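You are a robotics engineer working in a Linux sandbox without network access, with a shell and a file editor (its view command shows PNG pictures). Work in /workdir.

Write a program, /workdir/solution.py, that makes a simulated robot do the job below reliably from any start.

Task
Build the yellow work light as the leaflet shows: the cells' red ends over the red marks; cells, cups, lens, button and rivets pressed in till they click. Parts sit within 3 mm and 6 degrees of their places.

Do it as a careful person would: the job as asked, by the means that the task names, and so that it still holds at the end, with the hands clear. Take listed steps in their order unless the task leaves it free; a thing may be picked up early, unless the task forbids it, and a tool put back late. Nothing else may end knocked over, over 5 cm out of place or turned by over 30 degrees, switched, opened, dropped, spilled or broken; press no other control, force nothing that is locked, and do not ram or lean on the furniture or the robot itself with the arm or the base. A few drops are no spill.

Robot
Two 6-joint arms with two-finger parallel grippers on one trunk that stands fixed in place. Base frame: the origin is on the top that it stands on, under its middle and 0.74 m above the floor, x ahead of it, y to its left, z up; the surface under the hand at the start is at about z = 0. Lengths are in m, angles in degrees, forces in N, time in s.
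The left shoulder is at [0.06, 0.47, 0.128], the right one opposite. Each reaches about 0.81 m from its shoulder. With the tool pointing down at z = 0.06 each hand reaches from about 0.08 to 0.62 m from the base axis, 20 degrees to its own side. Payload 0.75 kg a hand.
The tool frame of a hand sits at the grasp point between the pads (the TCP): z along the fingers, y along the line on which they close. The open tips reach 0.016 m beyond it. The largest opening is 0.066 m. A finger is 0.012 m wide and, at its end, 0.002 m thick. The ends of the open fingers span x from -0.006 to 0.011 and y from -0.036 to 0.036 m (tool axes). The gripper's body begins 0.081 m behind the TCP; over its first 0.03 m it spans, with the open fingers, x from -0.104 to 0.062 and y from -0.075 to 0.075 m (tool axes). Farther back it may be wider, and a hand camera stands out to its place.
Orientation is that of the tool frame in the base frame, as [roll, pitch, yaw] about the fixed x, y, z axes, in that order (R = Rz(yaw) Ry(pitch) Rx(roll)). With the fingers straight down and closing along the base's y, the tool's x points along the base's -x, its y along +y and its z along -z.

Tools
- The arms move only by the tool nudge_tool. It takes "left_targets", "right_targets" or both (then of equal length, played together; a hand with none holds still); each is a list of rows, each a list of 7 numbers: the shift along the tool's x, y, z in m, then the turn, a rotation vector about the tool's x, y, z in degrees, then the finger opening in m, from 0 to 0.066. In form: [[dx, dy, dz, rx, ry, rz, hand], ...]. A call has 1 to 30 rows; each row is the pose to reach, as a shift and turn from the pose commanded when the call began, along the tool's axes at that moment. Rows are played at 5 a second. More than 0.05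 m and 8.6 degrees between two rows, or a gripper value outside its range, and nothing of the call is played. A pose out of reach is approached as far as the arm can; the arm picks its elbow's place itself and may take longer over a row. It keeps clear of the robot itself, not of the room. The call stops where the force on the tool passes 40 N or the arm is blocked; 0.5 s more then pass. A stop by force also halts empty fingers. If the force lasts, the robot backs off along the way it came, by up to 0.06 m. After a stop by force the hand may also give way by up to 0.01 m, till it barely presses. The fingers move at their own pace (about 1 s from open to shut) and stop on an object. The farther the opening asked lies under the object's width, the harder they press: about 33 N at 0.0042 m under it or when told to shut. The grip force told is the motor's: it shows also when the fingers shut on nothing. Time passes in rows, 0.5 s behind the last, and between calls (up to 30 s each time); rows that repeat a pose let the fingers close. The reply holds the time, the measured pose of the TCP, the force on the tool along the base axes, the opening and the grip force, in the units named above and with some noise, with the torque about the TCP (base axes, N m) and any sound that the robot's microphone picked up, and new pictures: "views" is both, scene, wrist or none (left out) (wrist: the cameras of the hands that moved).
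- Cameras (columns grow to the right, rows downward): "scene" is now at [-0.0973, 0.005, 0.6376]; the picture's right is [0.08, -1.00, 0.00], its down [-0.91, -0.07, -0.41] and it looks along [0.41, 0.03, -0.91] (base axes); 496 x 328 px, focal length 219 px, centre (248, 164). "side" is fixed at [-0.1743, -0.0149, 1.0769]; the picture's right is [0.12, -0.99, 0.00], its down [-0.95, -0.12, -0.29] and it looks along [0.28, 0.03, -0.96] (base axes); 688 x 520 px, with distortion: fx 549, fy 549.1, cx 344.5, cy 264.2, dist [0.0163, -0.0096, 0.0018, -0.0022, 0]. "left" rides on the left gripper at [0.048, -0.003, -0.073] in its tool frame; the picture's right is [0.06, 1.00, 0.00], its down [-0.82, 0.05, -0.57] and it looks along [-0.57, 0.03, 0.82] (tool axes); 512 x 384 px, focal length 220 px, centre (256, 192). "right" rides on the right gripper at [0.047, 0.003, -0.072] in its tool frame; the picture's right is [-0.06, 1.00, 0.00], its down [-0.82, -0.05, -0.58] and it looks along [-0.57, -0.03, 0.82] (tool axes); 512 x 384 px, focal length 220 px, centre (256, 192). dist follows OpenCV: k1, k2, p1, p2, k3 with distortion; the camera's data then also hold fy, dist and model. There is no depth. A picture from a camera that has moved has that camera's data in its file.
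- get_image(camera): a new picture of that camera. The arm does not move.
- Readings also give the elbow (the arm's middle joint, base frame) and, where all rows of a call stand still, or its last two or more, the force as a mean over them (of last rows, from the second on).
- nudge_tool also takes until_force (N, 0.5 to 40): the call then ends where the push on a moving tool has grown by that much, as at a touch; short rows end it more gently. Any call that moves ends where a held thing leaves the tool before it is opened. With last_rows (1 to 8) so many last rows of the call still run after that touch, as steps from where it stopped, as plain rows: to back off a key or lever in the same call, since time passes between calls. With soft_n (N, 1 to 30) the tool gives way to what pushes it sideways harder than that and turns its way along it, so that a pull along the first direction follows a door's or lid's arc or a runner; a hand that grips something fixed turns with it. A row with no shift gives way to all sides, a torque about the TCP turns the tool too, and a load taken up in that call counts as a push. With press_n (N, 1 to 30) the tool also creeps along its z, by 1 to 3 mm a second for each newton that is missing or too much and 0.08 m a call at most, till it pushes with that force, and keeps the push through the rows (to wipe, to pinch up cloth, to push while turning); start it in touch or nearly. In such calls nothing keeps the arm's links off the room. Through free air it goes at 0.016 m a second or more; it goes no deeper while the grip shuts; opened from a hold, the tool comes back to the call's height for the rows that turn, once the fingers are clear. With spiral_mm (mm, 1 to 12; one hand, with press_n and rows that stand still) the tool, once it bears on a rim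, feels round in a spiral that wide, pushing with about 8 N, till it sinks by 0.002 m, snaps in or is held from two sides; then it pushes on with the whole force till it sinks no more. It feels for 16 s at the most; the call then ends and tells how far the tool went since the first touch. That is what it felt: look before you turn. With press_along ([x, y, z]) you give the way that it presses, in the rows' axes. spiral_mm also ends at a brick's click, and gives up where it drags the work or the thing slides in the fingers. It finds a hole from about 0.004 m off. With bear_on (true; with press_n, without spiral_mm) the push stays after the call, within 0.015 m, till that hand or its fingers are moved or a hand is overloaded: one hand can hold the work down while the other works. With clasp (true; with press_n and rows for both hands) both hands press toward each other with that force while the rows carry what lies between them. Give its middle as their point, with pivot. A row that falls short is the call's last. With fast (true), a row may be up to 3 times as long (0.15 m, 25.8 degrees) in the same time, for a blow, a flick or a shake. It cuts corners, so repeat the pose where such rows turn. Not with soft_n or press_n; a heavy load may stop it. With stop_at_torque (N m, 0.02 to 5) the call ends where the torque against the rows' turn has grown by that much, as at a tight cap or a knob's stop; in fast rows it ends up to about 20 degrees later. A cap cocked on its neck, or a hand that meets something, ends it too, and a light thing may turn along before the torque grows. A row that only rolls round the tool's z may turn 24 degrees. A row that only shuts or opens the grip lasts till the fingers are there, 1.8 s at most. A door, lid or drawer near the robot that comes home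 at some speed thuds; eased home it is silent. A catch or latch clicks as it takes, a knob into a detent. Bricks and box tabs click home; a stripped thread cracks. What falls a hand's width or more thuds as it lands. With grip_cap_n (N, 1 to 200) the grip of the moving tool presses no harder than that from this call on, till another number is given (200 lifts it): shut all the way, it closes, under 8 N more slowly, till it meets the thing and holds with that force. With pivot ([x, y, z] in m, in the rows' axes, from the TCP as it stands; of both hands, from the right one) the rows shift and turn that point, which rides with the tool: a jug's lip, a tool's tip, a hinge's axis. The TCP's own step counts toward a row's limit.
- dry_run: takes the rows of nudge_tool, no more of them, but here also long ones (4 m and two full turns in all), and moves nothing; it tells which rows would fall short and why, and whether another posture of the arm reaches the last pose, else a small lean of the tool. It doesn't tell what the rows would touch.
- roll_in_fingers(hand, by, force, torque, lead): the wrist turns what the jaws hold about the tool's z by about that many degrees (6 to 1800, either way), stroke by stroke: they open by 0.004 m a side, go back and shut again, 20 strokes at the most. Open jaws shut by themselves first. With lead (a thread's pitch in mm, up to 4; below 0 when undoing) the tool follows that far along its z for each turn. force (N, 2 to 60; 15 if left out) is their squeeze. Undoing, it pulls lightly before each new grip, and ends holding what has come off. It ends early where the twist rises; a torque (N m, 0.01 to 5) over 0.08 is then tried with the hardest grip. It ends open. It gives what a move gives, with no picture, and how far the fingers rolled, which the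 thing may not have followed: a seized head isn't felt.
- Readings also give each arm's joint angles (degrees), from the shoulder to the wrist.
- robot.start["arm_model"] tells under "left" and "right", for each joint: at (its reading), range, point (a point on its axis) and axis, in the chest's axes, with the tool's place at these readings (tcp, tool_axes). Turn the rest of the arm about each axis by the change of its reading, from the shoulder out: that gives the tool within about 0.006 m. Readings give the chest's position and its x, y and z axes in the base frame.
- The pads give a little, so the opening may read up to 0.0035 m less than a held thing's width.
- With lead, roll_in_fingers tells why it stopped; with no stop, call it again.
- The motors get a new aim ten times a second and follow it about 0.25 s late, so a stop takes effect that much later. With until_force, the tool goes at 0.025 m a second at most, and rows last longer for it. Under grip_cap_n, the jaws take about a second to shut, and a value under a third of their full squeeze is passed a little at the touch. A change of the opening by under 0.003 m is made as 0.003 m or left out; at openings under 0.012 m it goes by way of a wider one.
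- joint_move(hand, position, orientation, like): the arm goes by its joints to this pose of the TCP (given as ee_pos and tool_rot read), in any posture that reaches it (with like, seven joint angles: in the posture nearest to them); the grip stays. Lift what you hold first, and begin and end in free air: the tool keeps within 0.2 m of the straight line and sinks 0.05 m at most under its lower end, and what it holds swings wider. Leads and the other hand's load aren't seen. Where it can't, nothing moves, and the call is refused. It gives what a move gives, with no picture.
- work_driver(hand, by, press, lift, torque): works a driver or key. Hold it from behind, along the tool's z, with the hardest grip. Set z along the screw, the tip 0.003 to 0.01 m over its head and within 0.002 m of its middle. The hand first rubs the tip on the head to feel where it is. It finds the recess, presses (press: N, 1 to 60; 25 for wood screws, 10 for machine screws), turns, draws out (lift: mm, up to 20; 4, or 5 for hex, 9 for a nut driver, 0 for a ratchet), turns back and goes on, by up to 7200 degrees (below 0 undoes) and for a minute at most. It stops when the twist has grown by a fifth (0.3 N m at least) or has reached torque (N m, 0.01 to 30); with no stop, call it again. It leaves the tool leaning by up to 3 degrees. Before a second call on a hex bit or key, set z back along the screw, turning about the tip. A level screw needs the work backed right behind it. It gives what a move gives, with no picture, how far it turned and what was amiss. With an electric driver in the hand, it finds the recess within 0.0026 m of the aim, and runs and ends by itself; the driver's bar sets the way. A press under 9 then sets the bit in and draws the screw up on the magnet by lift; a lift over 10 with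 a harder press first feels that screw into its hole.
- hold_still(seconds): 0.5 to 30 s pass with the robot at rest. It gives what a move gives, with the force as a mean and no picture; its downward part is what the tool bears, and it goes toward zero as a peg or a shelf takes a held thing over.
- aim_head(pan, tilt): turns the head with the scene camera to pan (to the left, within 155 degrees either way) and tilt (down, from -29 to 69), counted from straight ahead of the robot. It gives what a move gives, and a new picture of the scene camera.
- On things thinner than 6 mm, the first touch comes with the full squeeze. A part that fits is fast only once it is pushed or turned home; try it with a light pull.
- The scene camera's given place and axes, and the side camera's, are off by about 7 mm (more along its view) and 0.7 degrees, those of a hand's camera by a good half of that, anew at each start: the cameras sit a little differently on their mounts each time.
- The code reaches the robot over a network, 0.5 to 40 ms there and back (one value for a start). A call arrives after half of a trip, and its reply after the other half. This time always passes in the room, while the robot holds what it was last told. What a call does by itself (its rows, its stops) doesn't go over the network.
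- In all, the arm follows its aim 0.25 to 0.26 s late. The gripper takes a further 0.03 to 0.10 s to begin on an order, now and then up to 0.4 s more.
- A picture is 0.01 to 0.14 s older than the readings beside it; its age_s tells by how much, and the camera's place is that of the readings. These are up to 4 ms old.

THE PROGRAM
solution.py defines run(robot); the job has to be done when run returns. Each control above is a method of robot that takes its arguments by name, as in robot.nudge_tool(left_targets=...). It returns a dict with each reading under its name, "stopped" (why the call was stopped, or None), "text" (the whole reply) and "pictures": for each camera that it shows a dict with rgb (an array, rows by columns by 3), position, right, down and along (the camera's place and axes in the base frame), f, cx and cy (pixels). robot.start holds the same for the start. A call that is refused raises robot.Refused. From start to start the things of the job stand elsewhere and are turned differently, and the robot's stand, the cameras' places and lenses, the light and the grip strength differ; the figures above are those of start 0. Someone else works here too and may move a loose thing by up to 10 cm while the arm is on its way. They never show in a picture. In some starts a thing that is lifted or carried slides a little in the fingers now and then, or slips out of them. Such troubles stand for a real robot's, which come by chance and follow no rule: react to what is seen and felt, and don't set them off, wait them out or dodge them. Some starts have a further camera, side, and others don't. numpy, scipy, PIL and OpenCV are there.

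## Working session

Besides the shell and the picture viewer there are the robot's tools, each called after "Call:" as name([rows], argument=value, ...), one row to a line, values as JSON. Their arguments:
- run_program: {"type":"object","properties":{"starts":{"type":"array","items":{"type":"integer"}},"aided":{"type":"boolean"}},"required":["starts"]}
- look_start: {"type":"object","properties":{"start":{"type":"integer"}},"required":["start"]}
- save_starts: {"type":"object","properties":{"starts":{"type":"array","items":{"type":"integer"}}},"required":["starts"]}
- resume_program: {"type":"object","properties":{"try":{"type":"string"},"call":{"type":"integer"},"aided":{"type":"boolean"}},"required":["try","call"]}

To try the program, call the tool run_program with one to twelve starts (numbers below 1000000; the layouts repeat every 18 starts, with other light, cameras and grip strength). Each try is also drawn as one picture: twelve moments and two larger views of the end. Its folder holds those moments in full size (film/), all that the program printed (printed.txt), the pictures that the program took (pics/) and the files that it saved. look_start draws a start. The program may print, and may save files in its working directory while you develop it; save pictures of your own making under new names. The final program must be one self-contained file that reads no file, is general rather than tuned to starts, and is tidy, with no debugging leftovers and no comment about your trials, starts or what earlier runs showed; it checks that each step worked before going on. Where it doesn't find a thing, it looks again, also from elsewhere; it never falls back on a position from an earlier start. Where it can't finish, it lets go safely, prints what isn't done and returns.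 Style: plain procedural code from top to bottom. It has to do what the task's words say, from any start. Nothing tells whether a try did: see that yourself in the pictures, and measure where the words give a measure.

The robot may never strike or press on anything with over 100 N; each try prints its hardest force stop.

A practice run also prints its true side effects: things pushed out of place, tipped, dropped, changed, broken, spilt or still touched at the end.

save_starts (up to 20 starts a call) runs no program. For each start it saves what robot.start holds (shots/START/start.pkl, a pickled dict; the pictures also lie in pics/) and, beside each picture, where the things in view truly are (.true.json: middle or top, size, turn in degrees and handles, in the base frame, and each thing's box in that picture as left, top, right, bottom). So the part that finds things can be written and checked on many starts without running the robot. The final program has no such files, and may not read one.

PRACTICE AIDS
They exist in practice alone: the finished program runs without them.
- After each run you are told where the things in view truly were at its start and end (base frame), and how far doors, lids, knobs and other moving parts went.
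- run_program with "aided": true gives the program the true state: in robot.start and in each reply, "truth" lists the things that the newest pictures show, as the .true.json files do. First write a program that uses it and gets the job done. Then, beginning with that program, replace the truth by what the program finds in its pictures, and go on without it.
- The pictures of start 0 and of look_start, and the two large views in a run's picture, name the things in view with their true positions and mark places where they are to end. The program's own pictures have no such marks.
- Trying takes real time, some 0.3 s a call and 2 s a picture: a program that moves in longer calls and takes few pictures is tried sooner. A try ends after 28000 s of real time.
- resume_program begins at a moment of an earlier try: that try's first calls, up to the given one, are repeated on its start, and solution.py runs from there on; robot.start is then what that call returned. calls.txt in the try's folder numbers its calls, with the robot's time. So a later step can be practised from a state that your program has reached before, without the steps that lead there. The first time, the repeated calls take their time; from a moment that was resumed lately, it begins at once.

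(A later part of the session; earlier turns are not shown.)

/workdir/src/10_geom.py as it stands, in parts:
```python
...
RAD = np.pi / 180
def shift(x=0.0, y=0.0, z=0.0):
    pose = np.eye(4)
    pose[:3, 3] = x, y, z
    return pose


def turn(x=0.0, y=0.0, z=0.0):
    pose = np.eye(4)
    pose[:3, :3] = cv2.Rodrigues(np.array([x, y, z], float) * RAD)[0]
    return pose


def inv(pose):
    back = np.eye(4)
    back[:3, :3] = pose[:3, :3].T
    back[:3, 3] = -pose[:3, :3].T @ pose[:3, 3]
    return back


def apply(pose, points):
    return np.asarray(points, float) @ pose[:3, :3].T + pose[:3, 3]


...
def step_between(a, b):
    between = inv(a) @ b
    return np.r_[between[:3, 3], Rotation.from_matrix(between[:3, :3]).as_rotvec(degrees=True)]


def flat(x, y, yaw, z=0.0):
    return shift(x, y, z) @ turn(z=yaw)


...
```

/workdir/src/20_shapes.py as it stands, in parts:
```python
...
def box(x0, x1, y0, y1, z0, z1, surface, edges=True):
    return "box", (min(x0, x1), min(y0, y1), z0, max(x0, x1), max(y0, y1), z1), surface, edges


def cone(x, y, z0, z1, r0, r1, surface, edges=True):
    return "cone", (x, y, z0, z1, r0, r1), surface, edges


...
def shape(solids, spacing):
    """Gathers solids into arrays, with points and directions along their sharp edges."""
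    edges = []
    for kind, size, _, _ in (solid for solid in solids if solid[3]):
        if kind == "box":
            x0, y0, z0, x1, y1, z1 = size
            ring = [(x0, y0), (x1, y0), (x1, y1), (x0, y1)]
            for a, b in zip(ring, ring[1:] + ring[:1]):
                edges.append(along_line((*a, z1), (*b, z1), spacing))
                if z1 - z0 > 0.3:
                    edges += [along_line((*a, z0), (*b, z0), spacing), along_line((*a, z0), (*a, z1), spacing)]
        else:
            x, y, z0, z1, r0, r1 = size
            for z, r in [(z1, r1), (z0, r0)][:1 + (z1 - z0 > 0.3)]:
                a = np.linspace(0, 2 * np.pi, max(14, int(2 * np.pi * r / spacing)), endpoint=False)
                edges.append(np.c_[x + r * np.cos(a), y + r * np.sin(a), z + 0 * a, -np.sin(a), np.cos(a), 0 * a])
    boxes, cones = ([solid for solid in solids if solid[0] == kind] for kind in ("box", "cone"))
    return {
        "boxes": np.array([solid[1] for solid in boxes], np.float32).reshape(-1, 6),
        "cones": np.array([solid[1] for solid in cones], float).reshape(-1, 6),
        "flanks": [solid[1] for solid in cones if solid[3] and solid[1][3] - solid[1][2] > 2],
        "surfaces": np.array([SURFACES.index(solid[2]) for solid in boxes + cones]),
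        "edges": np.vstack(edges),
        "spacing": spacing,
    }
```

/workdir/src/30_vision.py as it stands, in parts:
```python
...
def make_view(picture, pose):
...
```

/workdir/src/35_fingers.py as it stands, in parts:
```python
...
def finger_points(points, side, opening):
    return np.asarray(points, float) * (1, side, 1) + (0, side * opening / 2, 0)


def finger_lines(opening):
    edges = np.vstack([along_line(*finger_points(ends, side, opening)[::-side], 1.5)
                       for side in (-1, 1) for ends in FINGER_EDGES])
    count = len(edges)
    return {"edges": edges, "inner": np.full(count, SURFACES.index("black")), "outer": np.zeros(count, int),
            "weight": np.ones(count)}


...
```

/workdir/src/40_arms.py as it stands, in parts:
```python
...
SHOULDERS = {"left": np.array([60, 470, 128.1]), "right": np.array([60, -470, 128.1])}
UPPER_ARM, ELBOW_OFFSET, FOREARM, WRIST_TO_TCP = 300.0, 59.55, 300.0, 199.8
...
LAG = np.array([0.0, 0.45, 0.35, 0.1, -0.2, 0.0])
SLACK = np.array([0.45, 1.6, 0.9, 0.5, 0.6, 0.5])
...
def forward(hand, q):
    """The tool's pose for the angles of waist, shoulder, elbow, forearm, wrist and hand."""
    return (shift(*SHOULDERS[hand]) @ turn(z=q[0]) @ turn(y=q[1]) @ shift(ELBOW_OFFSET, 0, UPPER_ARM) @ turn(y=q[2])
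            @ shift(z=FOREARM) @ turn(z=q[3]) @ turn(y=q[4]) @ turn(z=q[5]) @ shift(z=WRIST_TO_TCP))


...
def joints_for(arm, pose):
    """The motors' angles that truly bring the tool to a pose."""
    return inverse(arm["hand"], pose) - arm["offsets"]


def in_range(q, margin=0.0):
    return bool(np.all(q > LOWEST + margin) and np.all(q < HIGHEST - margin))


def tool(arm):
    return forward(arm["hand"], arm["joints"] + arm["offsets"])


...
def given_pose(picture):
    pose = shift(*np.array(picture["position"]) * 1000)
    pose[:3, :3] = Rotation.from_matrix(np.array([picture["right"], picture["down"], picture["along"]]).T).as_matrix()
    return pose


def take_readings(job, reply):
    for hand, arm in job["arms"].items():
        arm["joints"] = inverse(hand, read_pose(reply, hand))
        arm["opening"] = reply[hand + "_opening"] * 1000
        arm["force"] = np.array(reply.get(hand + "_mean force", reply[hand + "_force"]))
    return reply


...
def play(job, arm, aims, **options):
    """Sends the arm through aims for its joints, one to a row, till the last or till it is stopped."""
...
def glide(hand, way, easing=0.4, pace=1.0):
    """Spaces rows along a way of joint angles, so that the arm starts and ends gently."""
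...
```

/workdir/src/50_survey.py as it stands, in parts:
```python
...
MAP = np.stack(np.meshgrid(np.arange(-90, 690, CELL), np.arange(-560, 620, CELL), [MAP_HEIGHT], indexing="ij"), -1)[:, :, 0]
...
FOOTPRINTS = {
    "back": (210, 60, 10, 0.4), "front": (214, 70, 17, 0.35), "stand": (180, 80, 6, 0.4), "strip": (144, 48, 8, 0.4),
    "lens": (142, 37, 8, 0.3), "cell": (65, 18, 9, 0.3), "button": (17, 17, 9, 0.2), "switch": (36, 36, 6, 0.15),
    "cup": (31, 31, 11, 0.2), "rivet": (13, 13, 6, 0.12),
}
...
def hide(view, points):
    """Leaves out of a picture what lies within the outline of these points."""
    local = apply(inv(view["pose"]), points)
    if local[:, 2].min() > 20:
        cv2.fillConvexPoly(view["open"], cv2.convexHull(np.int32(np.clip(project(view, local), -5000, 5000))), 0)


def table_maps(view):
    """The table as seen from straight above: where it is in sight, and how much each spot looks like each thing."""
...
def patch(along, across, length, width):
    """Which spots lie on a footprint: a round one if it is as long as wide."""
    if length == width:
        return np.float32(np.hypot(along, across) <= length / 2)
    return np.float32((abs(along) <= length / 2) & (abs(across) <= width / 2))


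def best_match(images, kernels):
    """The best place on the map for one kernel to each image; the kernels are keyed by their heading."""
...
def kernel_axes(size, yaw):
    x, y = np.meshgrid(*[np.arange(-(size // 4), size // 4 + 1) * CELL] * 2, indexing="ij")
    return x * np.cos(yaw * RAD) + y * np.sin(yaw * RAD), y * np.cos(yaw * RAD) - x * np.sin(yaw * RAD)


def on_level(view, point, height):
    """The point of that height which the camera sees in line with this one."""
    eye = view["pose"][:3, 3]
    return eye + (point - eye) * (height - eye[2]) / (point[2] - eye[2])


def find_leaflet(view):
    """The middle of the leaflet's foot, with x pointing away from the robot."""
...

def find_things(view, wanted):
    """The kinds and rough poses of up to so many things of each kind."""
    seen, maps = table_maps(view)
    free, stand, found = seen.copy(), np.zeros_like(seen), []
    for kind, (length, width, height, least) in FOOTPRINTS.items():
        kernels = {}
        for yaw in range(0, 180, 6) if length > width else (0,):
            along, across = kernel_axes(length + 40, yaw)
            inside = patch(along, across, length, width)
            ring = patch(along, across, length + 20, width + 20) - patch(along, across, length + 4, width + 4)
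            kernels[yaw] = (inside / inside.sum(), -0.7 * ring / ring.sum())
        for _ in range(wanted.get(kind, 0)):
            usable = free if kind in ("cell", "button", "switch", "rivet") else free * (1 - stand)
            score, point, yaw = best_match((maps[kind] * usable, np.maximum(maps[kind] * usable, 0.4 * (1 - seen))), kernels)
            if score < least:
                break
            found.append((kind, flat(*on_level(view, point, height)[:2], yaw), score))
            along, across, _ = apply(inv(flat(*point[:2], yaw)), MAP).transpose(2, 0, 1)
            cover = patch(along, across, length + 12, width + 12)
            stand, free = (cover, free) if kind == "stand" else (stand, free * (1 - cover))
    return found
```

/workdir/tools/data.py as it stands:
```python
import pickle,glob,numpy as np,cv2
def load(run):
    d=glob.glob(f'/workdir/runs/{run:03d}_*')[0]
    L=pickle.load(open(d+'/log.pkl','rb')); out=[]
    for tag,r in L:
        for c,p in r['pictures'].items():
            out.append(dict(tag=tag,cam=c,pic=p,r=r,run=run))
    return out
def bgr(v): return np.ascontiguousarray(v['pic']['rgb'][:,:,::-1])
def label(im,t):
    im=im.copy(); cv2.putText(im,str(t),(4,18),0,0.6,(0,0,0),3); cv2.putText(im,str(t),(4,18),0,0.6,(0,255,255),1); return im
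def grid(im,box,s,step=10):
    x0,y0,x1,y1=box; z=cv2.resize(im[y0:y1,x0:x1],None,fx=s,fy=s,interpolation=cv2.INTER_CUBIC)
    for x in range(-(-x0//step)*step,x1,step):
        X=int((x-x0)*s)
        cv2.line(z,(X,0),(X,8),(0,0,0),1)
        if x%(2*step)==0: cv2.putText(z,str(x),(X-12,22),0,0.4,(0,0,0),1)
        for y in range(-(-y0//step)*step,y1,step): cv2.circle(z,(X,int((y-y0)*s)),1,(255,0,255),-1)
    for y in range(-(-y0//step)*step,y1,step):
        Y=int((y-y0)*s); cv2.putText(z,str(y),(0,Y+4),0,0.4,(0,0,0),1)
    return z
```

View /workdir/v/a.png

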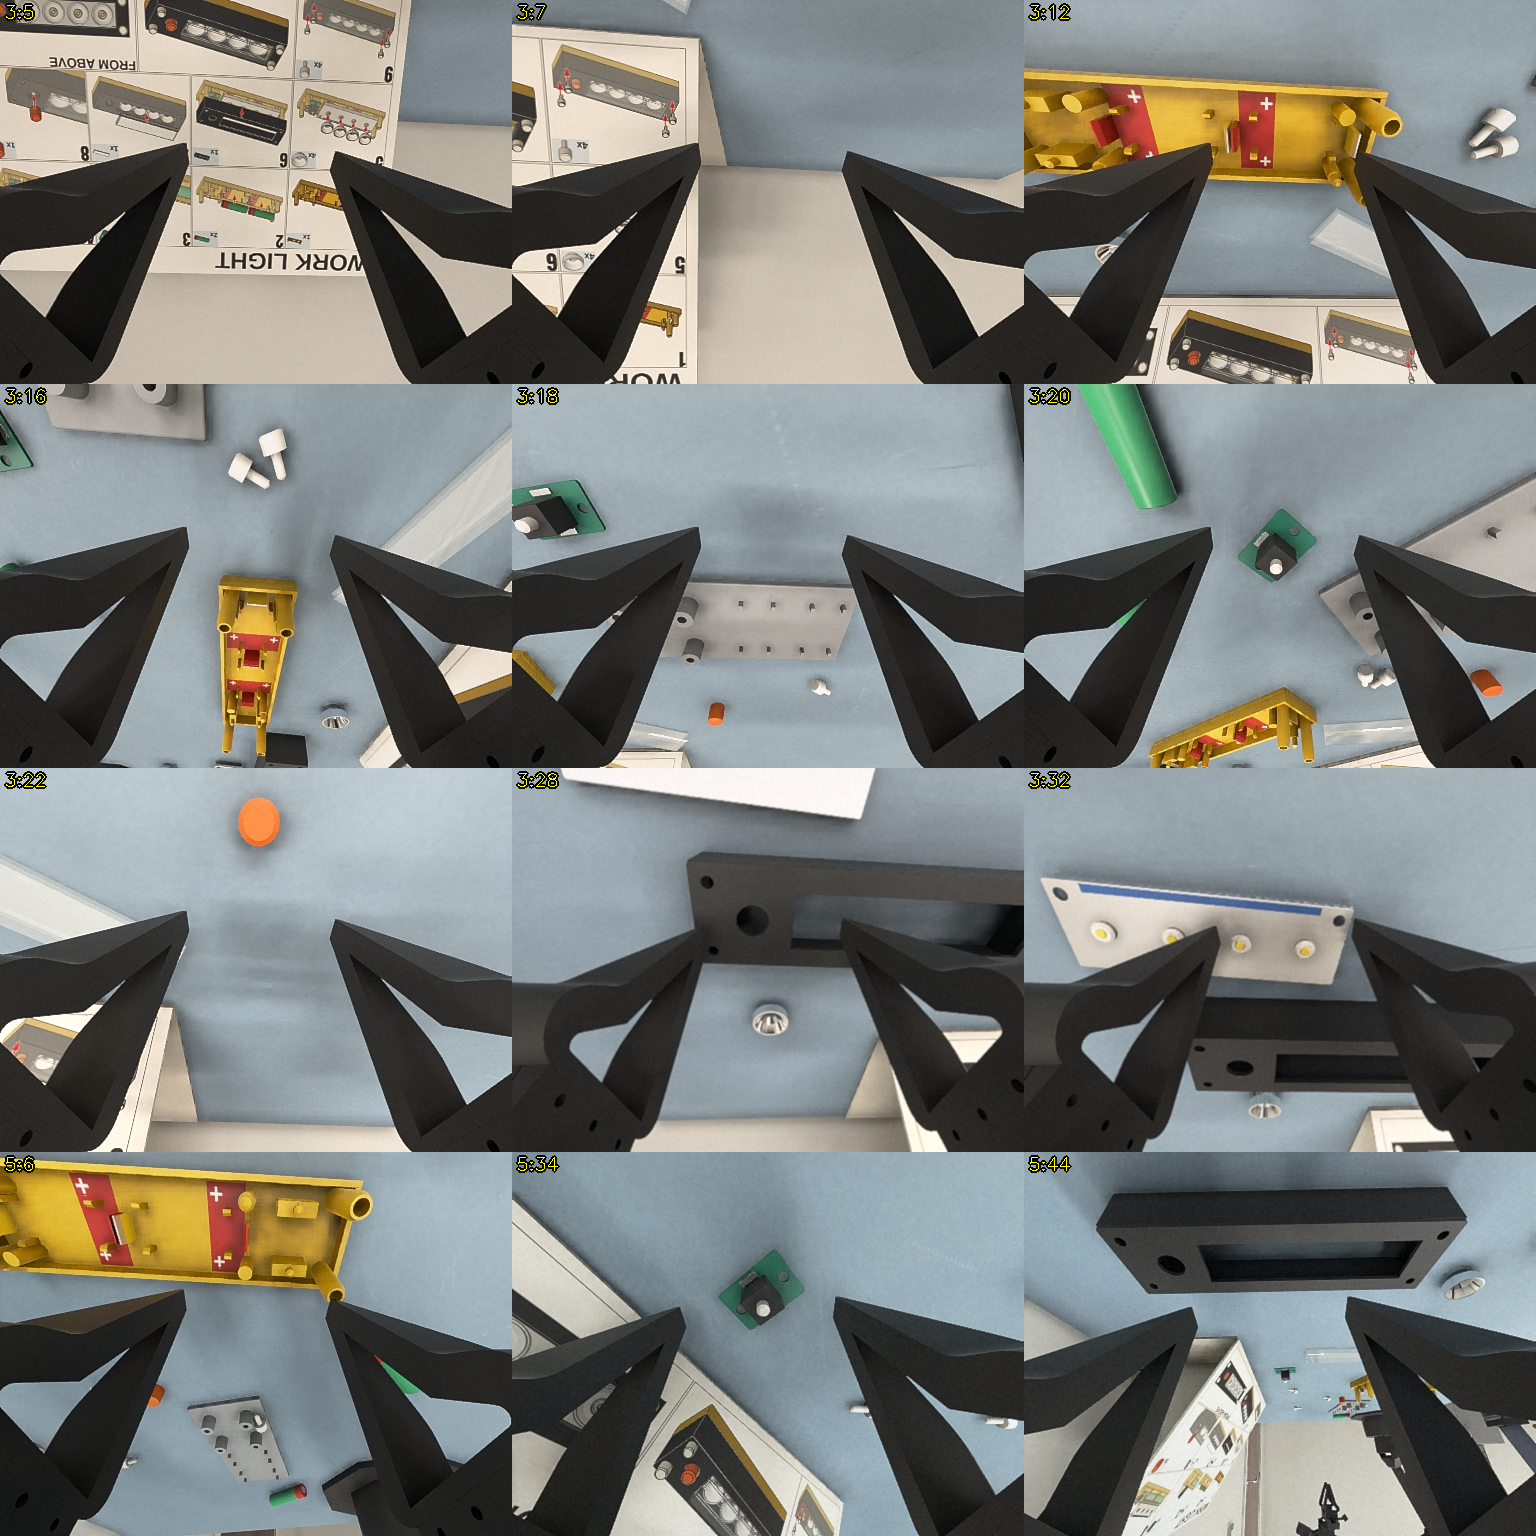

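```bash
cd /workdir; cat exp/e6.py; cat runs/009_start1/printed.txt | head -70
```

```text
def run(robot):
    try: main(robot)
    finally: pickle.dump(LOG,open('log.pkl','wb'))
def main(robot):
    np.set_printoptions(precision=2,suppress=True,linewidth=200)
    t0=time.time(); LOG.append(('start',robot.start)); rng=np.random.default_rng(0)
    A={h:dict(hand=h,joints=inverse(h,read_pose(robot.start,h)),cmd=inverse(h,read_pose(robot.start,h)),offsets=np.zeros(6)) for h in('left','right')}
    go(robot,A['left'],inverse('left',down(300,480,260)))
    arm=A['right']; h='right'; go(robot,arm,inverse(h,down(240,0,160,0)))
    T0=forward(h,arm['cmd'])
    for T in(down(70,-40,60,0),down(14,-88,20,90)):
        s=step_between(T0,T); r=robot.dry_run(right_targets=[[*map(float,s[:3]/1000),*map(float,s[3:]),0.066]]); print({k:v for k,v in r.items() if k!='pictures'})
    if robot.start['left_ee_pos'][1]>0.2:
        LAG=np.array([0.2,0.2,0.6,0.2,-0.25,0.15])
        for name,kick,early,fs in(('plain',[0,0,0,0,0,0],0,(.6,.3,.15,.05,0,0)),('kick',[-.8,-2,0,1.2,1,-1.2],1,(.6,.3,.15,.05,0,0)),('kickslow',[-.8,-2,0,0,1,-1.2],1,(.7,.5,.35,.25,.15,.07,0,0)),('quick',[-.8,-2,0,0,1,-1.2],0,(.4,0,0))):
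            E=[]; kick=np.array(kick,float); arm['tag']=name
            for k in range(11):
                T=down(240+rng.normal()*1.2,rng.normal()*1.2,80,rng.normal()*.5); g=inverse(h,T)+LAG; top=inverse(h,shift(z=20)@T)+LAG
                if k==0: go(robot,arm,top)
                side=kick*[1,0,0,1,0,1]; top=top+kick-side
                play(robot,arm,[top+side]*3+[g+(top-g)*f+side*(0 if early else f) for f in fs])
                e=step_between(T,forward(h,arm['joints'])); E.append(np.r_[T[:3,:3]@e[:3],T[:3,:3]@e[3:],arm['joints']-g+LAG]); arm['cmd']=arm['joints']+LAG
            E=np.array(E[1:]); print(name,'rms',np.sqrt((E**2).mean(0)))
    else:
        def show(t,r): print(t,r['right_ee_pos'],'F',r.get('right_mean force',r['right_force']),'T',r['right_torque'],'lag',arm['cmd']-arm['joints'],r['stopped'])
        def g2(z,op=0,hold=2,**kw):
            c=inverse(h,down(200,-30,z,0)); n=max(1,int(np.linalg.norm(forward(h,c)[:3,3]-forward(h,arm['cmd'])[:3,3])/10)+1)
            return play(robot,arm,[arm['cmd']+(c-arm['cmd'])*(k+1)/n for k in range(n)]+[c]*hold,op=op,**kw)
        for z in(60,30,20,10,0,-10,-20,-30,-10,10,30,60): show(z,g2(z))
        r=g2(-20,hold=0,until_force=4); show('until',r); print(r['text'][-300:])
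        arm['cmd']=arm['joints']; show('up',g2(50)); show('down',g2(35))
        arm['cmd']=arm['joints']+[0,.2,.6,0,-.25,0]; show('touch',g2(18))
        r=play(robot,arm,[arm['cmd']]*10,op=0,press_n=20); show('press',r); print(r['text'][-400:])
        r=play(robot,arm,[arm['cmd']]*3,op=0); show('rest',r)
        show('up',g2(70)); show('down',g2(55))
{'stopped': None, 'text': 'every row is in reach', 'every row is in reach': ''}
{'stopped': None, 'text': "right hand would fall short: row 1 (row 1: the arm would meet the robot's body; short by 0.063 m and 20.0 degrees; no clear posture reaches the last pose from here; it does with the tool turned by [0.0, 15.0, 0.0] degrees about the base axes)", 'right hand would fall short': "row 1 (row 1: the arm would meet the robot's body; short by 0.063 m and 20.0 degrees; no clear posture reaches the last pose from here; it does with the tool turned by [0.0, 15.0, 0.0] degrees about the base axes)"}
60 [0.2042, -0.0315, 0.0508] F [5.6, 16.36, -1.97] T [-0.25, 0.06, 0.01] lag [ 0.35 -1.56  0.69  0.5  -0.56  0.26] None
30 [0.2026, -0.031, 0.0338] F [0.91, 1.24, 4.68] T [-0.3, 0.1, 0.03] lag [ 0.14  0.44  0.05  0.53 -0.34  0.  ] None
20 [0.2029, -0.03, 0.0233] F [0.89, 2.25, 4.91] T [-0.35, 0.08, 0.01] lag [ 0.15  0.29  0.2   0.5  -0.25  0.01] None
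10 [0.2028, -0.03, 0.0147] F [1.04, 2.03, 9.23] T [-0.35, 0.18, 0.0] lag [ 0.12  0.39  0.35  0.54 -0.58 -0.04] None
0 [0.2028, -0.0301, 0.0147] F [-1.7, -5.21, 25.43] T [-0.58, 0.33, 0.05] lag [ 0.11  1.5   0.58  0.58 -1.7   0.03] None
-10 [0.2022, -0.0289, 0.0148] F [-3.16, -12.19, 38.38] T [0.29, -0.07, -0.03] lag [ 0.05  2.58  0.9   0.44 -2.72  0.14] stopped in row 4 (right hand): the force on the tool passed its limit at 50 N (the readings are from after the stop); the commanded pose is now the measured one
-20 [0.2026, -0.0284, 0.0146] F [-1.19, -2.71, 14.54] T [-0.51, 0.23, 0.03] lag [ 0.11  3.61  1.23  0.37 -3.89  0.23] None
-30 [0.2027, -0.0274, 0.0145] F [-2.97, -8.07, 29.68] T [-0.69, 0.41, 0.06] lag [ 0.12  4.69  1.51  0.27 -4.97  0.3 ] None
-10 [0.202, -0.0302, 0.0148] F [-1.42, -3.22, -0.74] T [0.33, -0.03, -0.02] lag [ 0.13  2.65  0.78  0.29 -2.92  0.29] None
10 [0.2009, -0.0335, 0.0246] F [0.0, 0.9, -7.19] T [0.41, -0.07, -0.01] lag [ 0.1   1.29  0.9   0.35 -3.15  0.25] None
30 [0.2008, -0.0337, 0.0446] F [-0.1, 0.94, -7.12] T [0.32, -0.05, -0.02] lag [ 0.11  1.26  0.93  0.3  -3.05  0.29] None
60 [0.2005, -0.0336, 0.0737] F [0.44, 1.68, -7.5] T [0.36, -0.05, -0.03] lag [ 0.07  1.01  1.14  0.29 -3.    0.28] None
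until [0.202, -0.0302, 0.0731] F [0.4, 1.0, -1.0] T [0.18, -0.09, -0.02] lag [  0.13   8.18   5.8    0.27 -13.79   0.34] stopped in row 2 (right hand): the force on the tool changed by as much as was asked; the commanded pose now lies on the row's line, as far along as the tool got
 0.128]
chest axes: [[1.0, 0.0, 0.0], [0.0, 1.0, 0.0], [0.0, 0.0, 1.0]]
head pan, tilt: [-12.0, 48.5]
stops so far: 1, the hardest at 50 N
stopped in row 2 (right hand): the force on the tool changed by as much as was asked; the commanded pose now lies on the row's line, as far along as the tool got
up [0.2023, -0.0284, 0.0571] F [0.76, 1.82, 4.94] T [-0.34, 0.0, 0.03] lag [-0.01  0.77  0.19  0.56  0.05  0.07] None
down [0.2027, -0.027, 0.0425] F [0.69, 2.09, 5.0] T [-0.34, 0.05, 0.03] lag [-0.    0.64  0.48  0.54 -0.02  0.07] None
touch [0.1998, -0.0271, 0.0217] F [0.63, 2.05, 4.9] T [-0.36, 0.02, 0.03] lag [ 0.01  0.12  0.58 -0.39 -0.29 -0.  ] None
press [0.2003, -0.0269, 0.0143] F [-0.97, -3.0, 19.45] T [-0.48, 0.03, 0.04] lag [ 0.08 -0.37 -0.16 -0.42  1.36  0.08] None
0.48, 0.03, 0.04]
right_opening: 0.0
right_grasp_force: 0.1
right_joint angles: [72.3, 29.5, 0.0, 89.6, 0.4, 60.1, 72.3]
right_elbow: [0.1211, -0.2801, 0.36]
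right joints allow a turn about the tool's z of: [100.0, -240.0]
chest position: [0.0001, 0.0001, 0.128]
chest axes: [[1.0, 0.0, 0.0001], [0.0, 1.0, 0.0], [-0.0001, 0.0, 1.0]]
head pan, tilt: [-12.0, 48.5]
stops so far: 1, the hardest at 50 N
rest [0.2003, -0.0269, 0.0143] F [-1.56, -5.33, 20.78] T [-0.48, 0.04, 0.03] lag [ 0.09 -0.31 -0.26 -0.46  1.5   0.12] None
up [0.1978, -0.0326, 0.0395] F [0.24, 0.8, -7.47] T [0.3, -0.15, 0.02] lag [-0.01 -2.71 -1.79 -0.37  2.93 -0.05] None
down [0.1995, -0.0284, 0.0383] F [1.0, 4.78, 2.75] T [-0.34, 0.09, 0.03] lag [ 0.06 -1.57 -0.84 -0.46  2.39  0.05] None
```

```bash
cd /workdir; python3 - <<'E'
import sys; sys.path.insert(0,'tools')
from data import *
V=load(5); r=V[6]['r']; print(r['text'][:1500]); print([k for k in r])
E
cat runs/005_start14/calls.txt | head -20; ls runs/005_start14/pics | head; df -h /workdir | tail -1
```

```text
time: 7.4
left_ee_pos: [0.1342, 0.0796, 0.0749]
left_tool_rot: [-179.5, 0.1, -114.0]
left_force: [-1.4, 10.8, -1.7]
left_mean force: [-2.47, 10.9, -1.78]
left_torque: [-0.28, 0.02, 0.02]
left_opening: 0.066
left_grasp_force: 0.1
left_joint angles: [79.5, 13.3, 0.0, 102.7, -0.4, 63.7, 145.6]
left_elbow: [0.0829, 0.345, 0.406]
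right_ee_pos: [0.3012, -0.3999, 0.2493]
right_tool_rot: [179.8, -0.1, -179.8]
right_force: [5.5, 2.4, 4.2]
right_mean force: [5.63, 2.26, 3.21]
right_torque: [-0.13, 0.16, 0.01]
right_opening: 0.066
right_grasp_force: 0.0
right_joint angles: [16.0, -20.3, 0.0, 106.7, 0.2, 93.6, 15.8]
right_elbow: [0.0138, -0.4831, 0.4299]
left joints allow a turn about the tool's z of: [320.0, -30.0]
chest position: [0.0, 0.0, 0.128]
chest axes: [[1.0, 0.0, 0.0], [0.0, 1.0, 0.0], [0.0, 0.0, 1.0]]
head pan, tilt: [-2.1, 62.1]
['stopped', 'text', 'time', 'left_ee_pos', 'left_tool_rot', 'left_force', 'left_mean force', 'left_torque', 'left_opening', 'left_grasp_force', 'left_joint angles', 'left_elbow', 'right_ee_pos', 'right_tool_rot', 'right_force', 'right_mean force', 'right_torque', 'right_opening', 'right_grasp_force', 'right_joint angles', 'right_elbow', "left joints allow a turn about the tool's z of", 'chest position', 'chest axes', 'head pan, tilt', 'pictures']
1 1.6 s nudge_tool
2 4.3 s nudge_tool
3 5.9 s nudge_tool
4 7.4 s nudge_tool
5 9.0 s nudge_tool
6 10.7 s nudge_tool
7 12.3 s nudge_tool
8 14.2 s nudge_tool
9 17.4 s nudge_tool
10 20.5 s nudge_tool
11 23.9 s nudge_tool
12 25.4 s nudge_tool
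13 27.0 s nudge_tool
14 30.4 s nudge_tool
15 31.9 s nudge_tool
16 33.5 s nudge_tool
17 35.0 s nudge_tool
18 38.4 s nudge_tool
19 40.5 s nudge_tool
20 43.9 s nudge_tool
000_left.json
000_left.png
000_right.json
000_right.png
000_scene.json
000_scene.png
000_side.json
000_side.png
002_left.json
002_left.png
/dev/vda        252G  1.9G   80G   3% /
```

```bash
cd /workdir; python3 - <<'E'
import re
s=open('src/20_shapes.py').read()
s=s.replace('''    boxes, cones = ([solid for solid in solids if solid[0] == kind] for kind in ("box", "cone"))
    return {
        "boxes": np.array([solid[1] for solid in boxes], np.float32).reshape(-1, 6),
        "cones": np.array([solid[1] for solid in cones], float).reshape(-1, 6),
''','''    boxes, cones = ([solid for solid in solids if solid[0] == kind] for kind in ("box", "cone"))
    edges = np.vstack(edges)
    return {
        "boxes": np.array([solid[1] for solid in boxes], np.float32).reshape(-1, 6),
        "cones": np.array([solid[1] for solid in cones], float).reshape(-1, 6),
        "low": np.min([size[:3] if kind == "box" else (size[0] - max(size[4:]), size[1] - max(size[4:]), size[2])
                       for kind, size, _, _ in solids], axis=0),
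        "high": np.max([size[3:] if kind == "box" else (size[0] + max(size[4:]), size[1] + max(size[4:]), size[3])
                        for kind, size, _, _ in solids], axis=0),
''').replace('''        "edges": np.vstack(edges),
''','''        "edges": edges,
''').rstrip()+'\n'
open('src/20_shapes.py','w').write(s)
E
cat > src/45_room.py <<'E'


# ---------------------------------------------------------------------------------------------
# Keeping clear of things
# ---------------------------------------------------------------------------------------------

FINGER = np.array([(x, y, 16.2 - depth) for depth in (0, 3, 6, 10, 14, 19, 25, 32, 40, 50, 62, 76)
                   for x in np.linspace(-1.5 - 0.36 * depth, 8.5 + 0.21 * depth, 3 + depth // 20)
                   for y in np.linspace(0.1 * depth, 1.6 + 0.42 * depth, 2 + depth // 30)])
BODY = np.array([(x, y, -81) for x in np.linspace(-104, 62, 11) for y in np.linspace(-75, 75, 10)]
                + [(x, y, -111) for x in (-104, -20, 62) for y in (-75, -25, 25, 75)]
                + [(x, y, z) for x, z in ((48, -72), (65, -60), (78, -79), (65, -100)) for y in (-24, -8, 8, 24)]
                + [(x, y, z) for x in (-45, 45) for y in (-45, 45) for z in (-160, -230)])

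# The robot's mast and arm bases, and the table beyond the work area on the right.
FIXTURES = [shape([cone(0, 0, 0, 20, 55, 55, "black")] + [cone(-0.3 * z, 0, z, z + 30, 36, 36, "black") for z in range(0, 400, 30)], 50),
            shape([box(-200, 900, -900, -570, 0, 120, "mat")], 500)]
FIXTURES += [shape([cone(x, y, 0, 25, 108, 108, "black"), cone(x, y, 25, 170, 65, 65, "black")], 50) for x, y, _ in SHOULDERS.values()]
LEAFLET, LEAFLET_LEAN = shape([box(0, 100, -212, 212, 0, 300, "white")], 500), turn(y=28)
WALL = shape([box(185, 300, -900, 900, 0, 900, "white")], 500)
ROUGH = 15


def hand_points(opening):
    return np.vstack([BODY] + [finger_points(FINGER, side, opening) for side in SIDES])


def skin(kind):
    solid = SHAPES[kind]
    return np.vstack([solid["edges"][::3, :3], np.linspace((0, 0, solid["low"][2]), (0, 0, solid["high"][2]), 5)])


def corners(solid, margin=0):
    low, high = solid["low"] - margin, solid["high"] + margin
    return np.array([(x, y, z) for x in (low[0], high[0]) for y in (low[1], high[1]) for z in (low[2], high[2])])


def obstacles(job, *left_out):
    """What is in the way: each shape, the pose that leads into its axes, and how far off it may be."""
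    found = [(solid, np.eye(4), 0) for solid in FIXTURES]
    found += [(LEAFLET, inv(job["leaflet"] @ LEAFLET_LEAN), 8), (WALL, inv(job["leaflet"]), 8)]
    return found + [(shape_of(thing), inv(thing["pose"]), 0 if thing["sure"] else ROUGH) for thing in job["things"]
                    if not any(thing is other for other in left_out)]


def shape_of(thing):
    return thing.get("shape") or SHAPES[thing["kind"]]


def distances(solid, points):
    """How far points lie outside a shape; below zero inside it."""
    x, y, z0, z1, r0, r1 = solid["cones"].T
    beside = np.hypot(points[:, :1] - x, points[:, 1:2] - y) - np.maximum(r0, r1)
    above = np.maximum(z0 - points[:, 2:], points[:, 2:] - z1)
    gaps = np.concatenate([np.dstack([beside, above, np.full_like(above, -99)]),
                           np.maximum(solid["boxes"][:, :3] - points[:, None], points[:, None] - solid["boxes"][:, 3:])], axis=1)
    return (np.linalg.norm(np.maximum(gaps, 0), axis=2) + np.minimum(gaps.max(axis=2), 0)).min(axis=1)


def clearance(things, points, enough):
    """The least gap between the points and the obstacles, up to `enough`."""
    least = enough
    for solid, into, doubt in things:
        local, reach = apply(into, points), max(least, 0) + doubt
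        near = np.all((local > solid["low"] - reach) & (local < solid["high"] + reach), axis=1)
        if near.any():
            least = min(least, distances(solid, local[near]).min() - doubt)
    return least


def ground_gaps(obstacle, points):
    """How far points lie from the ground that an obstacle takes up."""
    solid, into, _ = obstacle
    local = apply(into, points)
    if len(solid["cones"]) and not len(solid["boxes"]):
        return distances(solid, local.reshape(-1, 3)).reshape(points.shape[:-1])
    return np.linalg.norm(np.maximum(np.maximum(solid["low"] - local, local - solid["high"]), 0), axis=-1)
E
cat > src/47_moves.py <<'E'


# ---------------------------------------------------------------------------------------------
# Moving the hands
# ---------------------------------------------------------------------------------------------

def raised(pose, height):
    return shift(z=height) @ pose


def moving_points(arm):
    points = hand_points(max(arm["opening"], arm["grip"]))
    return np.vstack([points, apply(arm["hold"], skin(arm["held"]["kind"]))]) if arm["held"] else points


def free_move(job, arm, aims):
    """Plays rows through free air, and keeps track of the aim that the motors have."""
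    reply = play(job, arm, aims)
    if reply["stopped"]:
        raise Trouble(reply["stopped"])
    lag = arm["aim"] - arm["joints"] - LAG
    arm["aim"] = arm["joints"] + LAG + np.clip(lag, -SLACK - 0.5, SLACK + 0.5)
    return reply


def route(arm, start, goal, points, level, bow):
    """Poses across the table, swung about the shoulder, that keep the lowest point above `level`."""
    ends = [raised(pose, max(0, level - apply(pose, points)[:, 2].min())) for pose in (start, goal)]
    first, last = (joints_for(arm, pose) for pose in ends)
    lows = [apply(pose, points)[:, 2].min() for pose in ends]
    count = int(max(np.linalg.norm(goal[:3, 3] - start[:3, 3]) / 18, abs(last - first).max() / 10)) + 3
    poses = []
    for part in np.linspace(0, 1, count):
        q = first + (last - first) * part
        pose = forward(arm["hand"], q + arm["offsets"])
        outward = bow * np.sin(np.pi * part) * np.array([np.cos(q[0] * RAD), np.sin(q[0] * RAD)])
        poses.append(shift(*outward, np.interp(part, (0, 1), lows) - apply(pose, points)[:, 2].min()) @ pose)
    return poses


def travel(job, arm, goal, margin=10, easing=0.4):
    """Goes up, across by the lowest clear way, and straight down to the goal."""
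    start, points, around = tool(arm), moving_points(arm), obstacles(job, arm["held"])
    for level, bow in [(level, bow) for bows in ((0,), (-50, 50), (-110, 110)) for level in (12, 30, 45, 58, 72, 100, 150) for bow in bows]:
        poses = route(arm, start, raised(goal, 10), points, max(level, margin), bow)
        way = [joints_for(arm, raised(pose, 10)) + LAG for pose in poses]
        if all(in_range(q, -2) for q in way) and abs(np.diff(way, axis=0)).max() < 40 and clearance(
                around, np.vstack([apply(pose, points) for pose in poses[1:-1]]), margin) >= margin:
            break
    else:
        raise Trouble("no clear way")
    arm["trim"] = LAG
    free_move(job, arm, glide(arm["hand"], [arm["aim"], way[0]], 0.8) + glide(arm["hand"], way, 0.7)
              + glide(arm["hand"], [way[-1]] + plumb_line(arm, raised(poses[-1], 10), goal), easing))
    check_hold(arm)


def plumb_line(arm, top, goal):
    """Aims for coming straight down to the goal from the height of `top`."""
    height = top[2, 3] - goal[2, 3]
    return [joints_for(arm, raised(goal, z)) + arm["trim"] for z in np.linspace(height, 0, int(abs(height) / 10) + 2)]


def learn_trim(arm, gain):
    arm["trim"] = arm["trim"] + gain * (arm["aim"] - arm["joints"] - arm["trim"])


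def align(job, arm, goal, point, tolerance):
    """Comes down onto a pose in free air, again and again, till a point of the tool is right over its place."""
    for attempt in range(6):
        miss = apply(tool(arm), point) - apply(goal, point)
        twist = np.linalg.norm(step_between(goal, tool(arm))[3:])
        learn_trim(arm, 1.0 if attempt == 0 else 0.7)
        if np.linalg.norm(miss[:2]) < tolerance * (1 + 0.15 * attempt) and twist < 0.5 + tolerance / 2 + 0.15 * attempt:
            break
        line = plumb_line(arm, raised(goal, 20), goal)
        free_move(job, arm, [line[0]] * 3 + [line[-1] + (line[0] - line[-1]) * part for part in (0.6, 0.3, 0.15, 0.05, 0)])


def lower(job, arm, goal, pace=0.2):
    """Goes straight on down to the goal, or as far as what lies below allows."""
    line = plumb_line(arm, tool(arm), goal)
    return play(job, arm, glide(arm["hand"], [arm["aim"]] + line[1:], 0.45, pace))


def rise(job, arm, height):
    """Goes straight up from where the tool is."""
    here = tool(arm)
    line = [joints_for(arm, raised(here, z)) + arm["trim"] for z in np.linspace(0, height + 8, int(height / 10) + 2)]
    return free_move(job, arm, glide(arm["hand"], [arm["aim"]] + line, 0.8, 0.6))


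def set_grip(job, arm, opening):
    arm["grip"] = float(np.clip(opening, 0, 66))
    return play(job, arm, [arm["aim"]] * 2)


def check_hold(arm):
    if arm["held"] and abs(arm["opening"] + 1.5 - GRIPS[arm["held"]["kind"]]["width"]) > 4.5:
        raise Trouble("the %s is not in the fingers" % arm["held"]["kind"])


def park(job, arm):
    home = shift(290, 1.06 * SHOULDERS[arm["hand"]][1], 260) @ turn(y=180)
    if np.linalg.norm(tool(arm)[:3, 3] - home[:3, 3]) > 40:
        travel(job, arm, home, easing=0.8)
E
cat > src/50_survey.py.new <<'E'
E
rm src/50_survey.py.new
python3 - <<'E'
s=open('/workdir/src/50_survey.py').read()
i=s.index('def find_things')
s=s[:i]+'''def find_things(view, wanted, refuted):
    """The kinds and rough places of up to so many things of each kind, except where they proved not to be."""
    seen, maps = table_maps(view)
    free, stand, found = seen.copy(), np.zeros_like(seen), []
    for kind, point in refuted:
        maps[kind] *= np.linalg.norm(MAP[..., :2] - point, axis=2) > 22
    for kind, (length, width, height, least) in FOOTPRINTS.items():
        kernels = {}
        for yaw in range(0, 180, 6) if length > width else (0,):
            along, across = kernel_axes(length + 40, yaw)
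            inside = patch(along, across, length, width)
            ring = patch(along, across, length + 20, width + 20) - patch(along, across, length + 4, width + 4)
            kernels[yaw] = (inside / inside.sum(), -0.7 * ring / ring.sum())
        for _ in range(wanted[kind]):
            usable = free if kind in ("cell", "button", "switch", "rivet") else free * (1 - stand)
            score, point, yaw = best_match((maps[kind] * usable, np.maximum(maps[kind] * usable, 0.4 * (1 - seen))), kernels)
            if score < least:
                break
            found.append({"kind": kind, "pose": flat(*on_level(view, point, height)[:2], yaw) @ lying(kind), "sure": False})
            along, across, _ = apply(inv(flat(*point[:2], yaw)), MAP).transpose(2, 0, 1)
            cover = patch(along, across, length + 12, width + 12)
            if kind in ("back", "front"):
                beyond = patch(along, across, length + 70, width + 12) * cv2.dilate(np.float32(maps[kind] > 0.5), np.ones((5, 5)))
                cover = np.maximum(cover, beyond)
            stand, free = (cover, free) if kind == "stand" else (stand, free * (1 - cover))
    return found


def cube(middle, *half):
    return middle + np.array([(i, j, k) for i in SIDES for j in SIDES for k in SIDES]) * half


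def hide_room(job, view):
    """Leaves out of a picture the leaflet, the wall and the robot."""
    hide(view, apply(job["leaflet"], [(x, 214 * side, z) for x, z in ((-3, 0), (150, 270), (195, 0)) for side in SIDES]))
    for y in range(-750, 750, 150):
        hide(view, apply(job["leaflet"], cube((290, y + 75, 0), 105, 76, 0)))
    hide(view, np.vstack([cube((0, 0, 5), 55, 55, 5), cube((-150, 0, 400), 25, 25, 1)]))
    for hand, arm in job["arms"].items():
        shoulder, wrist, a = SHOULDERS[hand], apply(tool(arm), (0, 0, -WRIST_TO_TCP)), np.arange(0, 360, 30) * RAD
        foot = [np.c_[shoulder[0] + 108 * np.cos(a), shoulder[1] + 108 * np.sin(a), z + 0 * a] for z in (0, 20)]
        hide(view, np.vstack(foot + [cube(shoulder, 35), cube(shoulder - (120, 0, 90), 45)]))
        hide(view, np.vstack([cube(shoulder, 30), cube(arm["elbow"], 30)]))
        hide(view, np.vstack([cube(wrist, 40), cube(arm["elbow"], 40)]))
        hide(view, apply(tool(arm), cube((-20, 0, -90), 85, 80, 110)))


def take_stock(job, view):
    """Adds to the known things those missing ones that a picture shows."""
    hide_room(job, view)
    for thing in job["things"]:
        if thing["kind"] != "stand":
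            hide(view, apply(thing["pose"], corners(shape_of(thing), 8)))
    wanted = {kind: count - len(things_of(job, kind)) for kind, count in job["left"].items()}
    job["things"] += find_things(view, wanted, job["refuted"])


def things_of(job, kind):
    return [thing for thing in job["things"] if thing["kind"] == kind]


def scene_view(job, pan, tilt):
    picture = take_readings(job, job["robot"].aim_head(pan=pan, tilt=tilt))["pictures"]["scene"]
    return make_view(picture, shift(*job["bias"]) @ given_pose(picture))


def survey(job, kind):
    """Looks the table over with the head's camera, turning it till a thing of this kind is known."""
    for arm in job["arms"].values():
        park(job, arm)
    for pan, tilt in ((0, 66), (20, 60), (-20, 60), (45, 62), (-45, 62), (0, 52)):
        view = scene_view(job, pan, tilt)
        if not job["leaflet seen"]:
            leaflet = find_leaflet(view)
            if leaflet is None:
                continue
            job["leaflet"], job["leaflet seen"] = leaflet, True
        take_stock(job, view)
        if things_of(job, kind):
            return
'''
open('/workdir/src/50_survey.py','w').write('\n\n'+s.lstrip())
s=open('/workdir/src/40_arms.py').read()
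s=s.replace('''        arm["opening"] = reply''','''        arm["elbow"] = np.array(reply[hand + "_elbow"]) * 1000
        arm["opening"] = reply''')
open('/workdir/src/40_arms.py','w').write(s)
E
```

```text
(no output)
```

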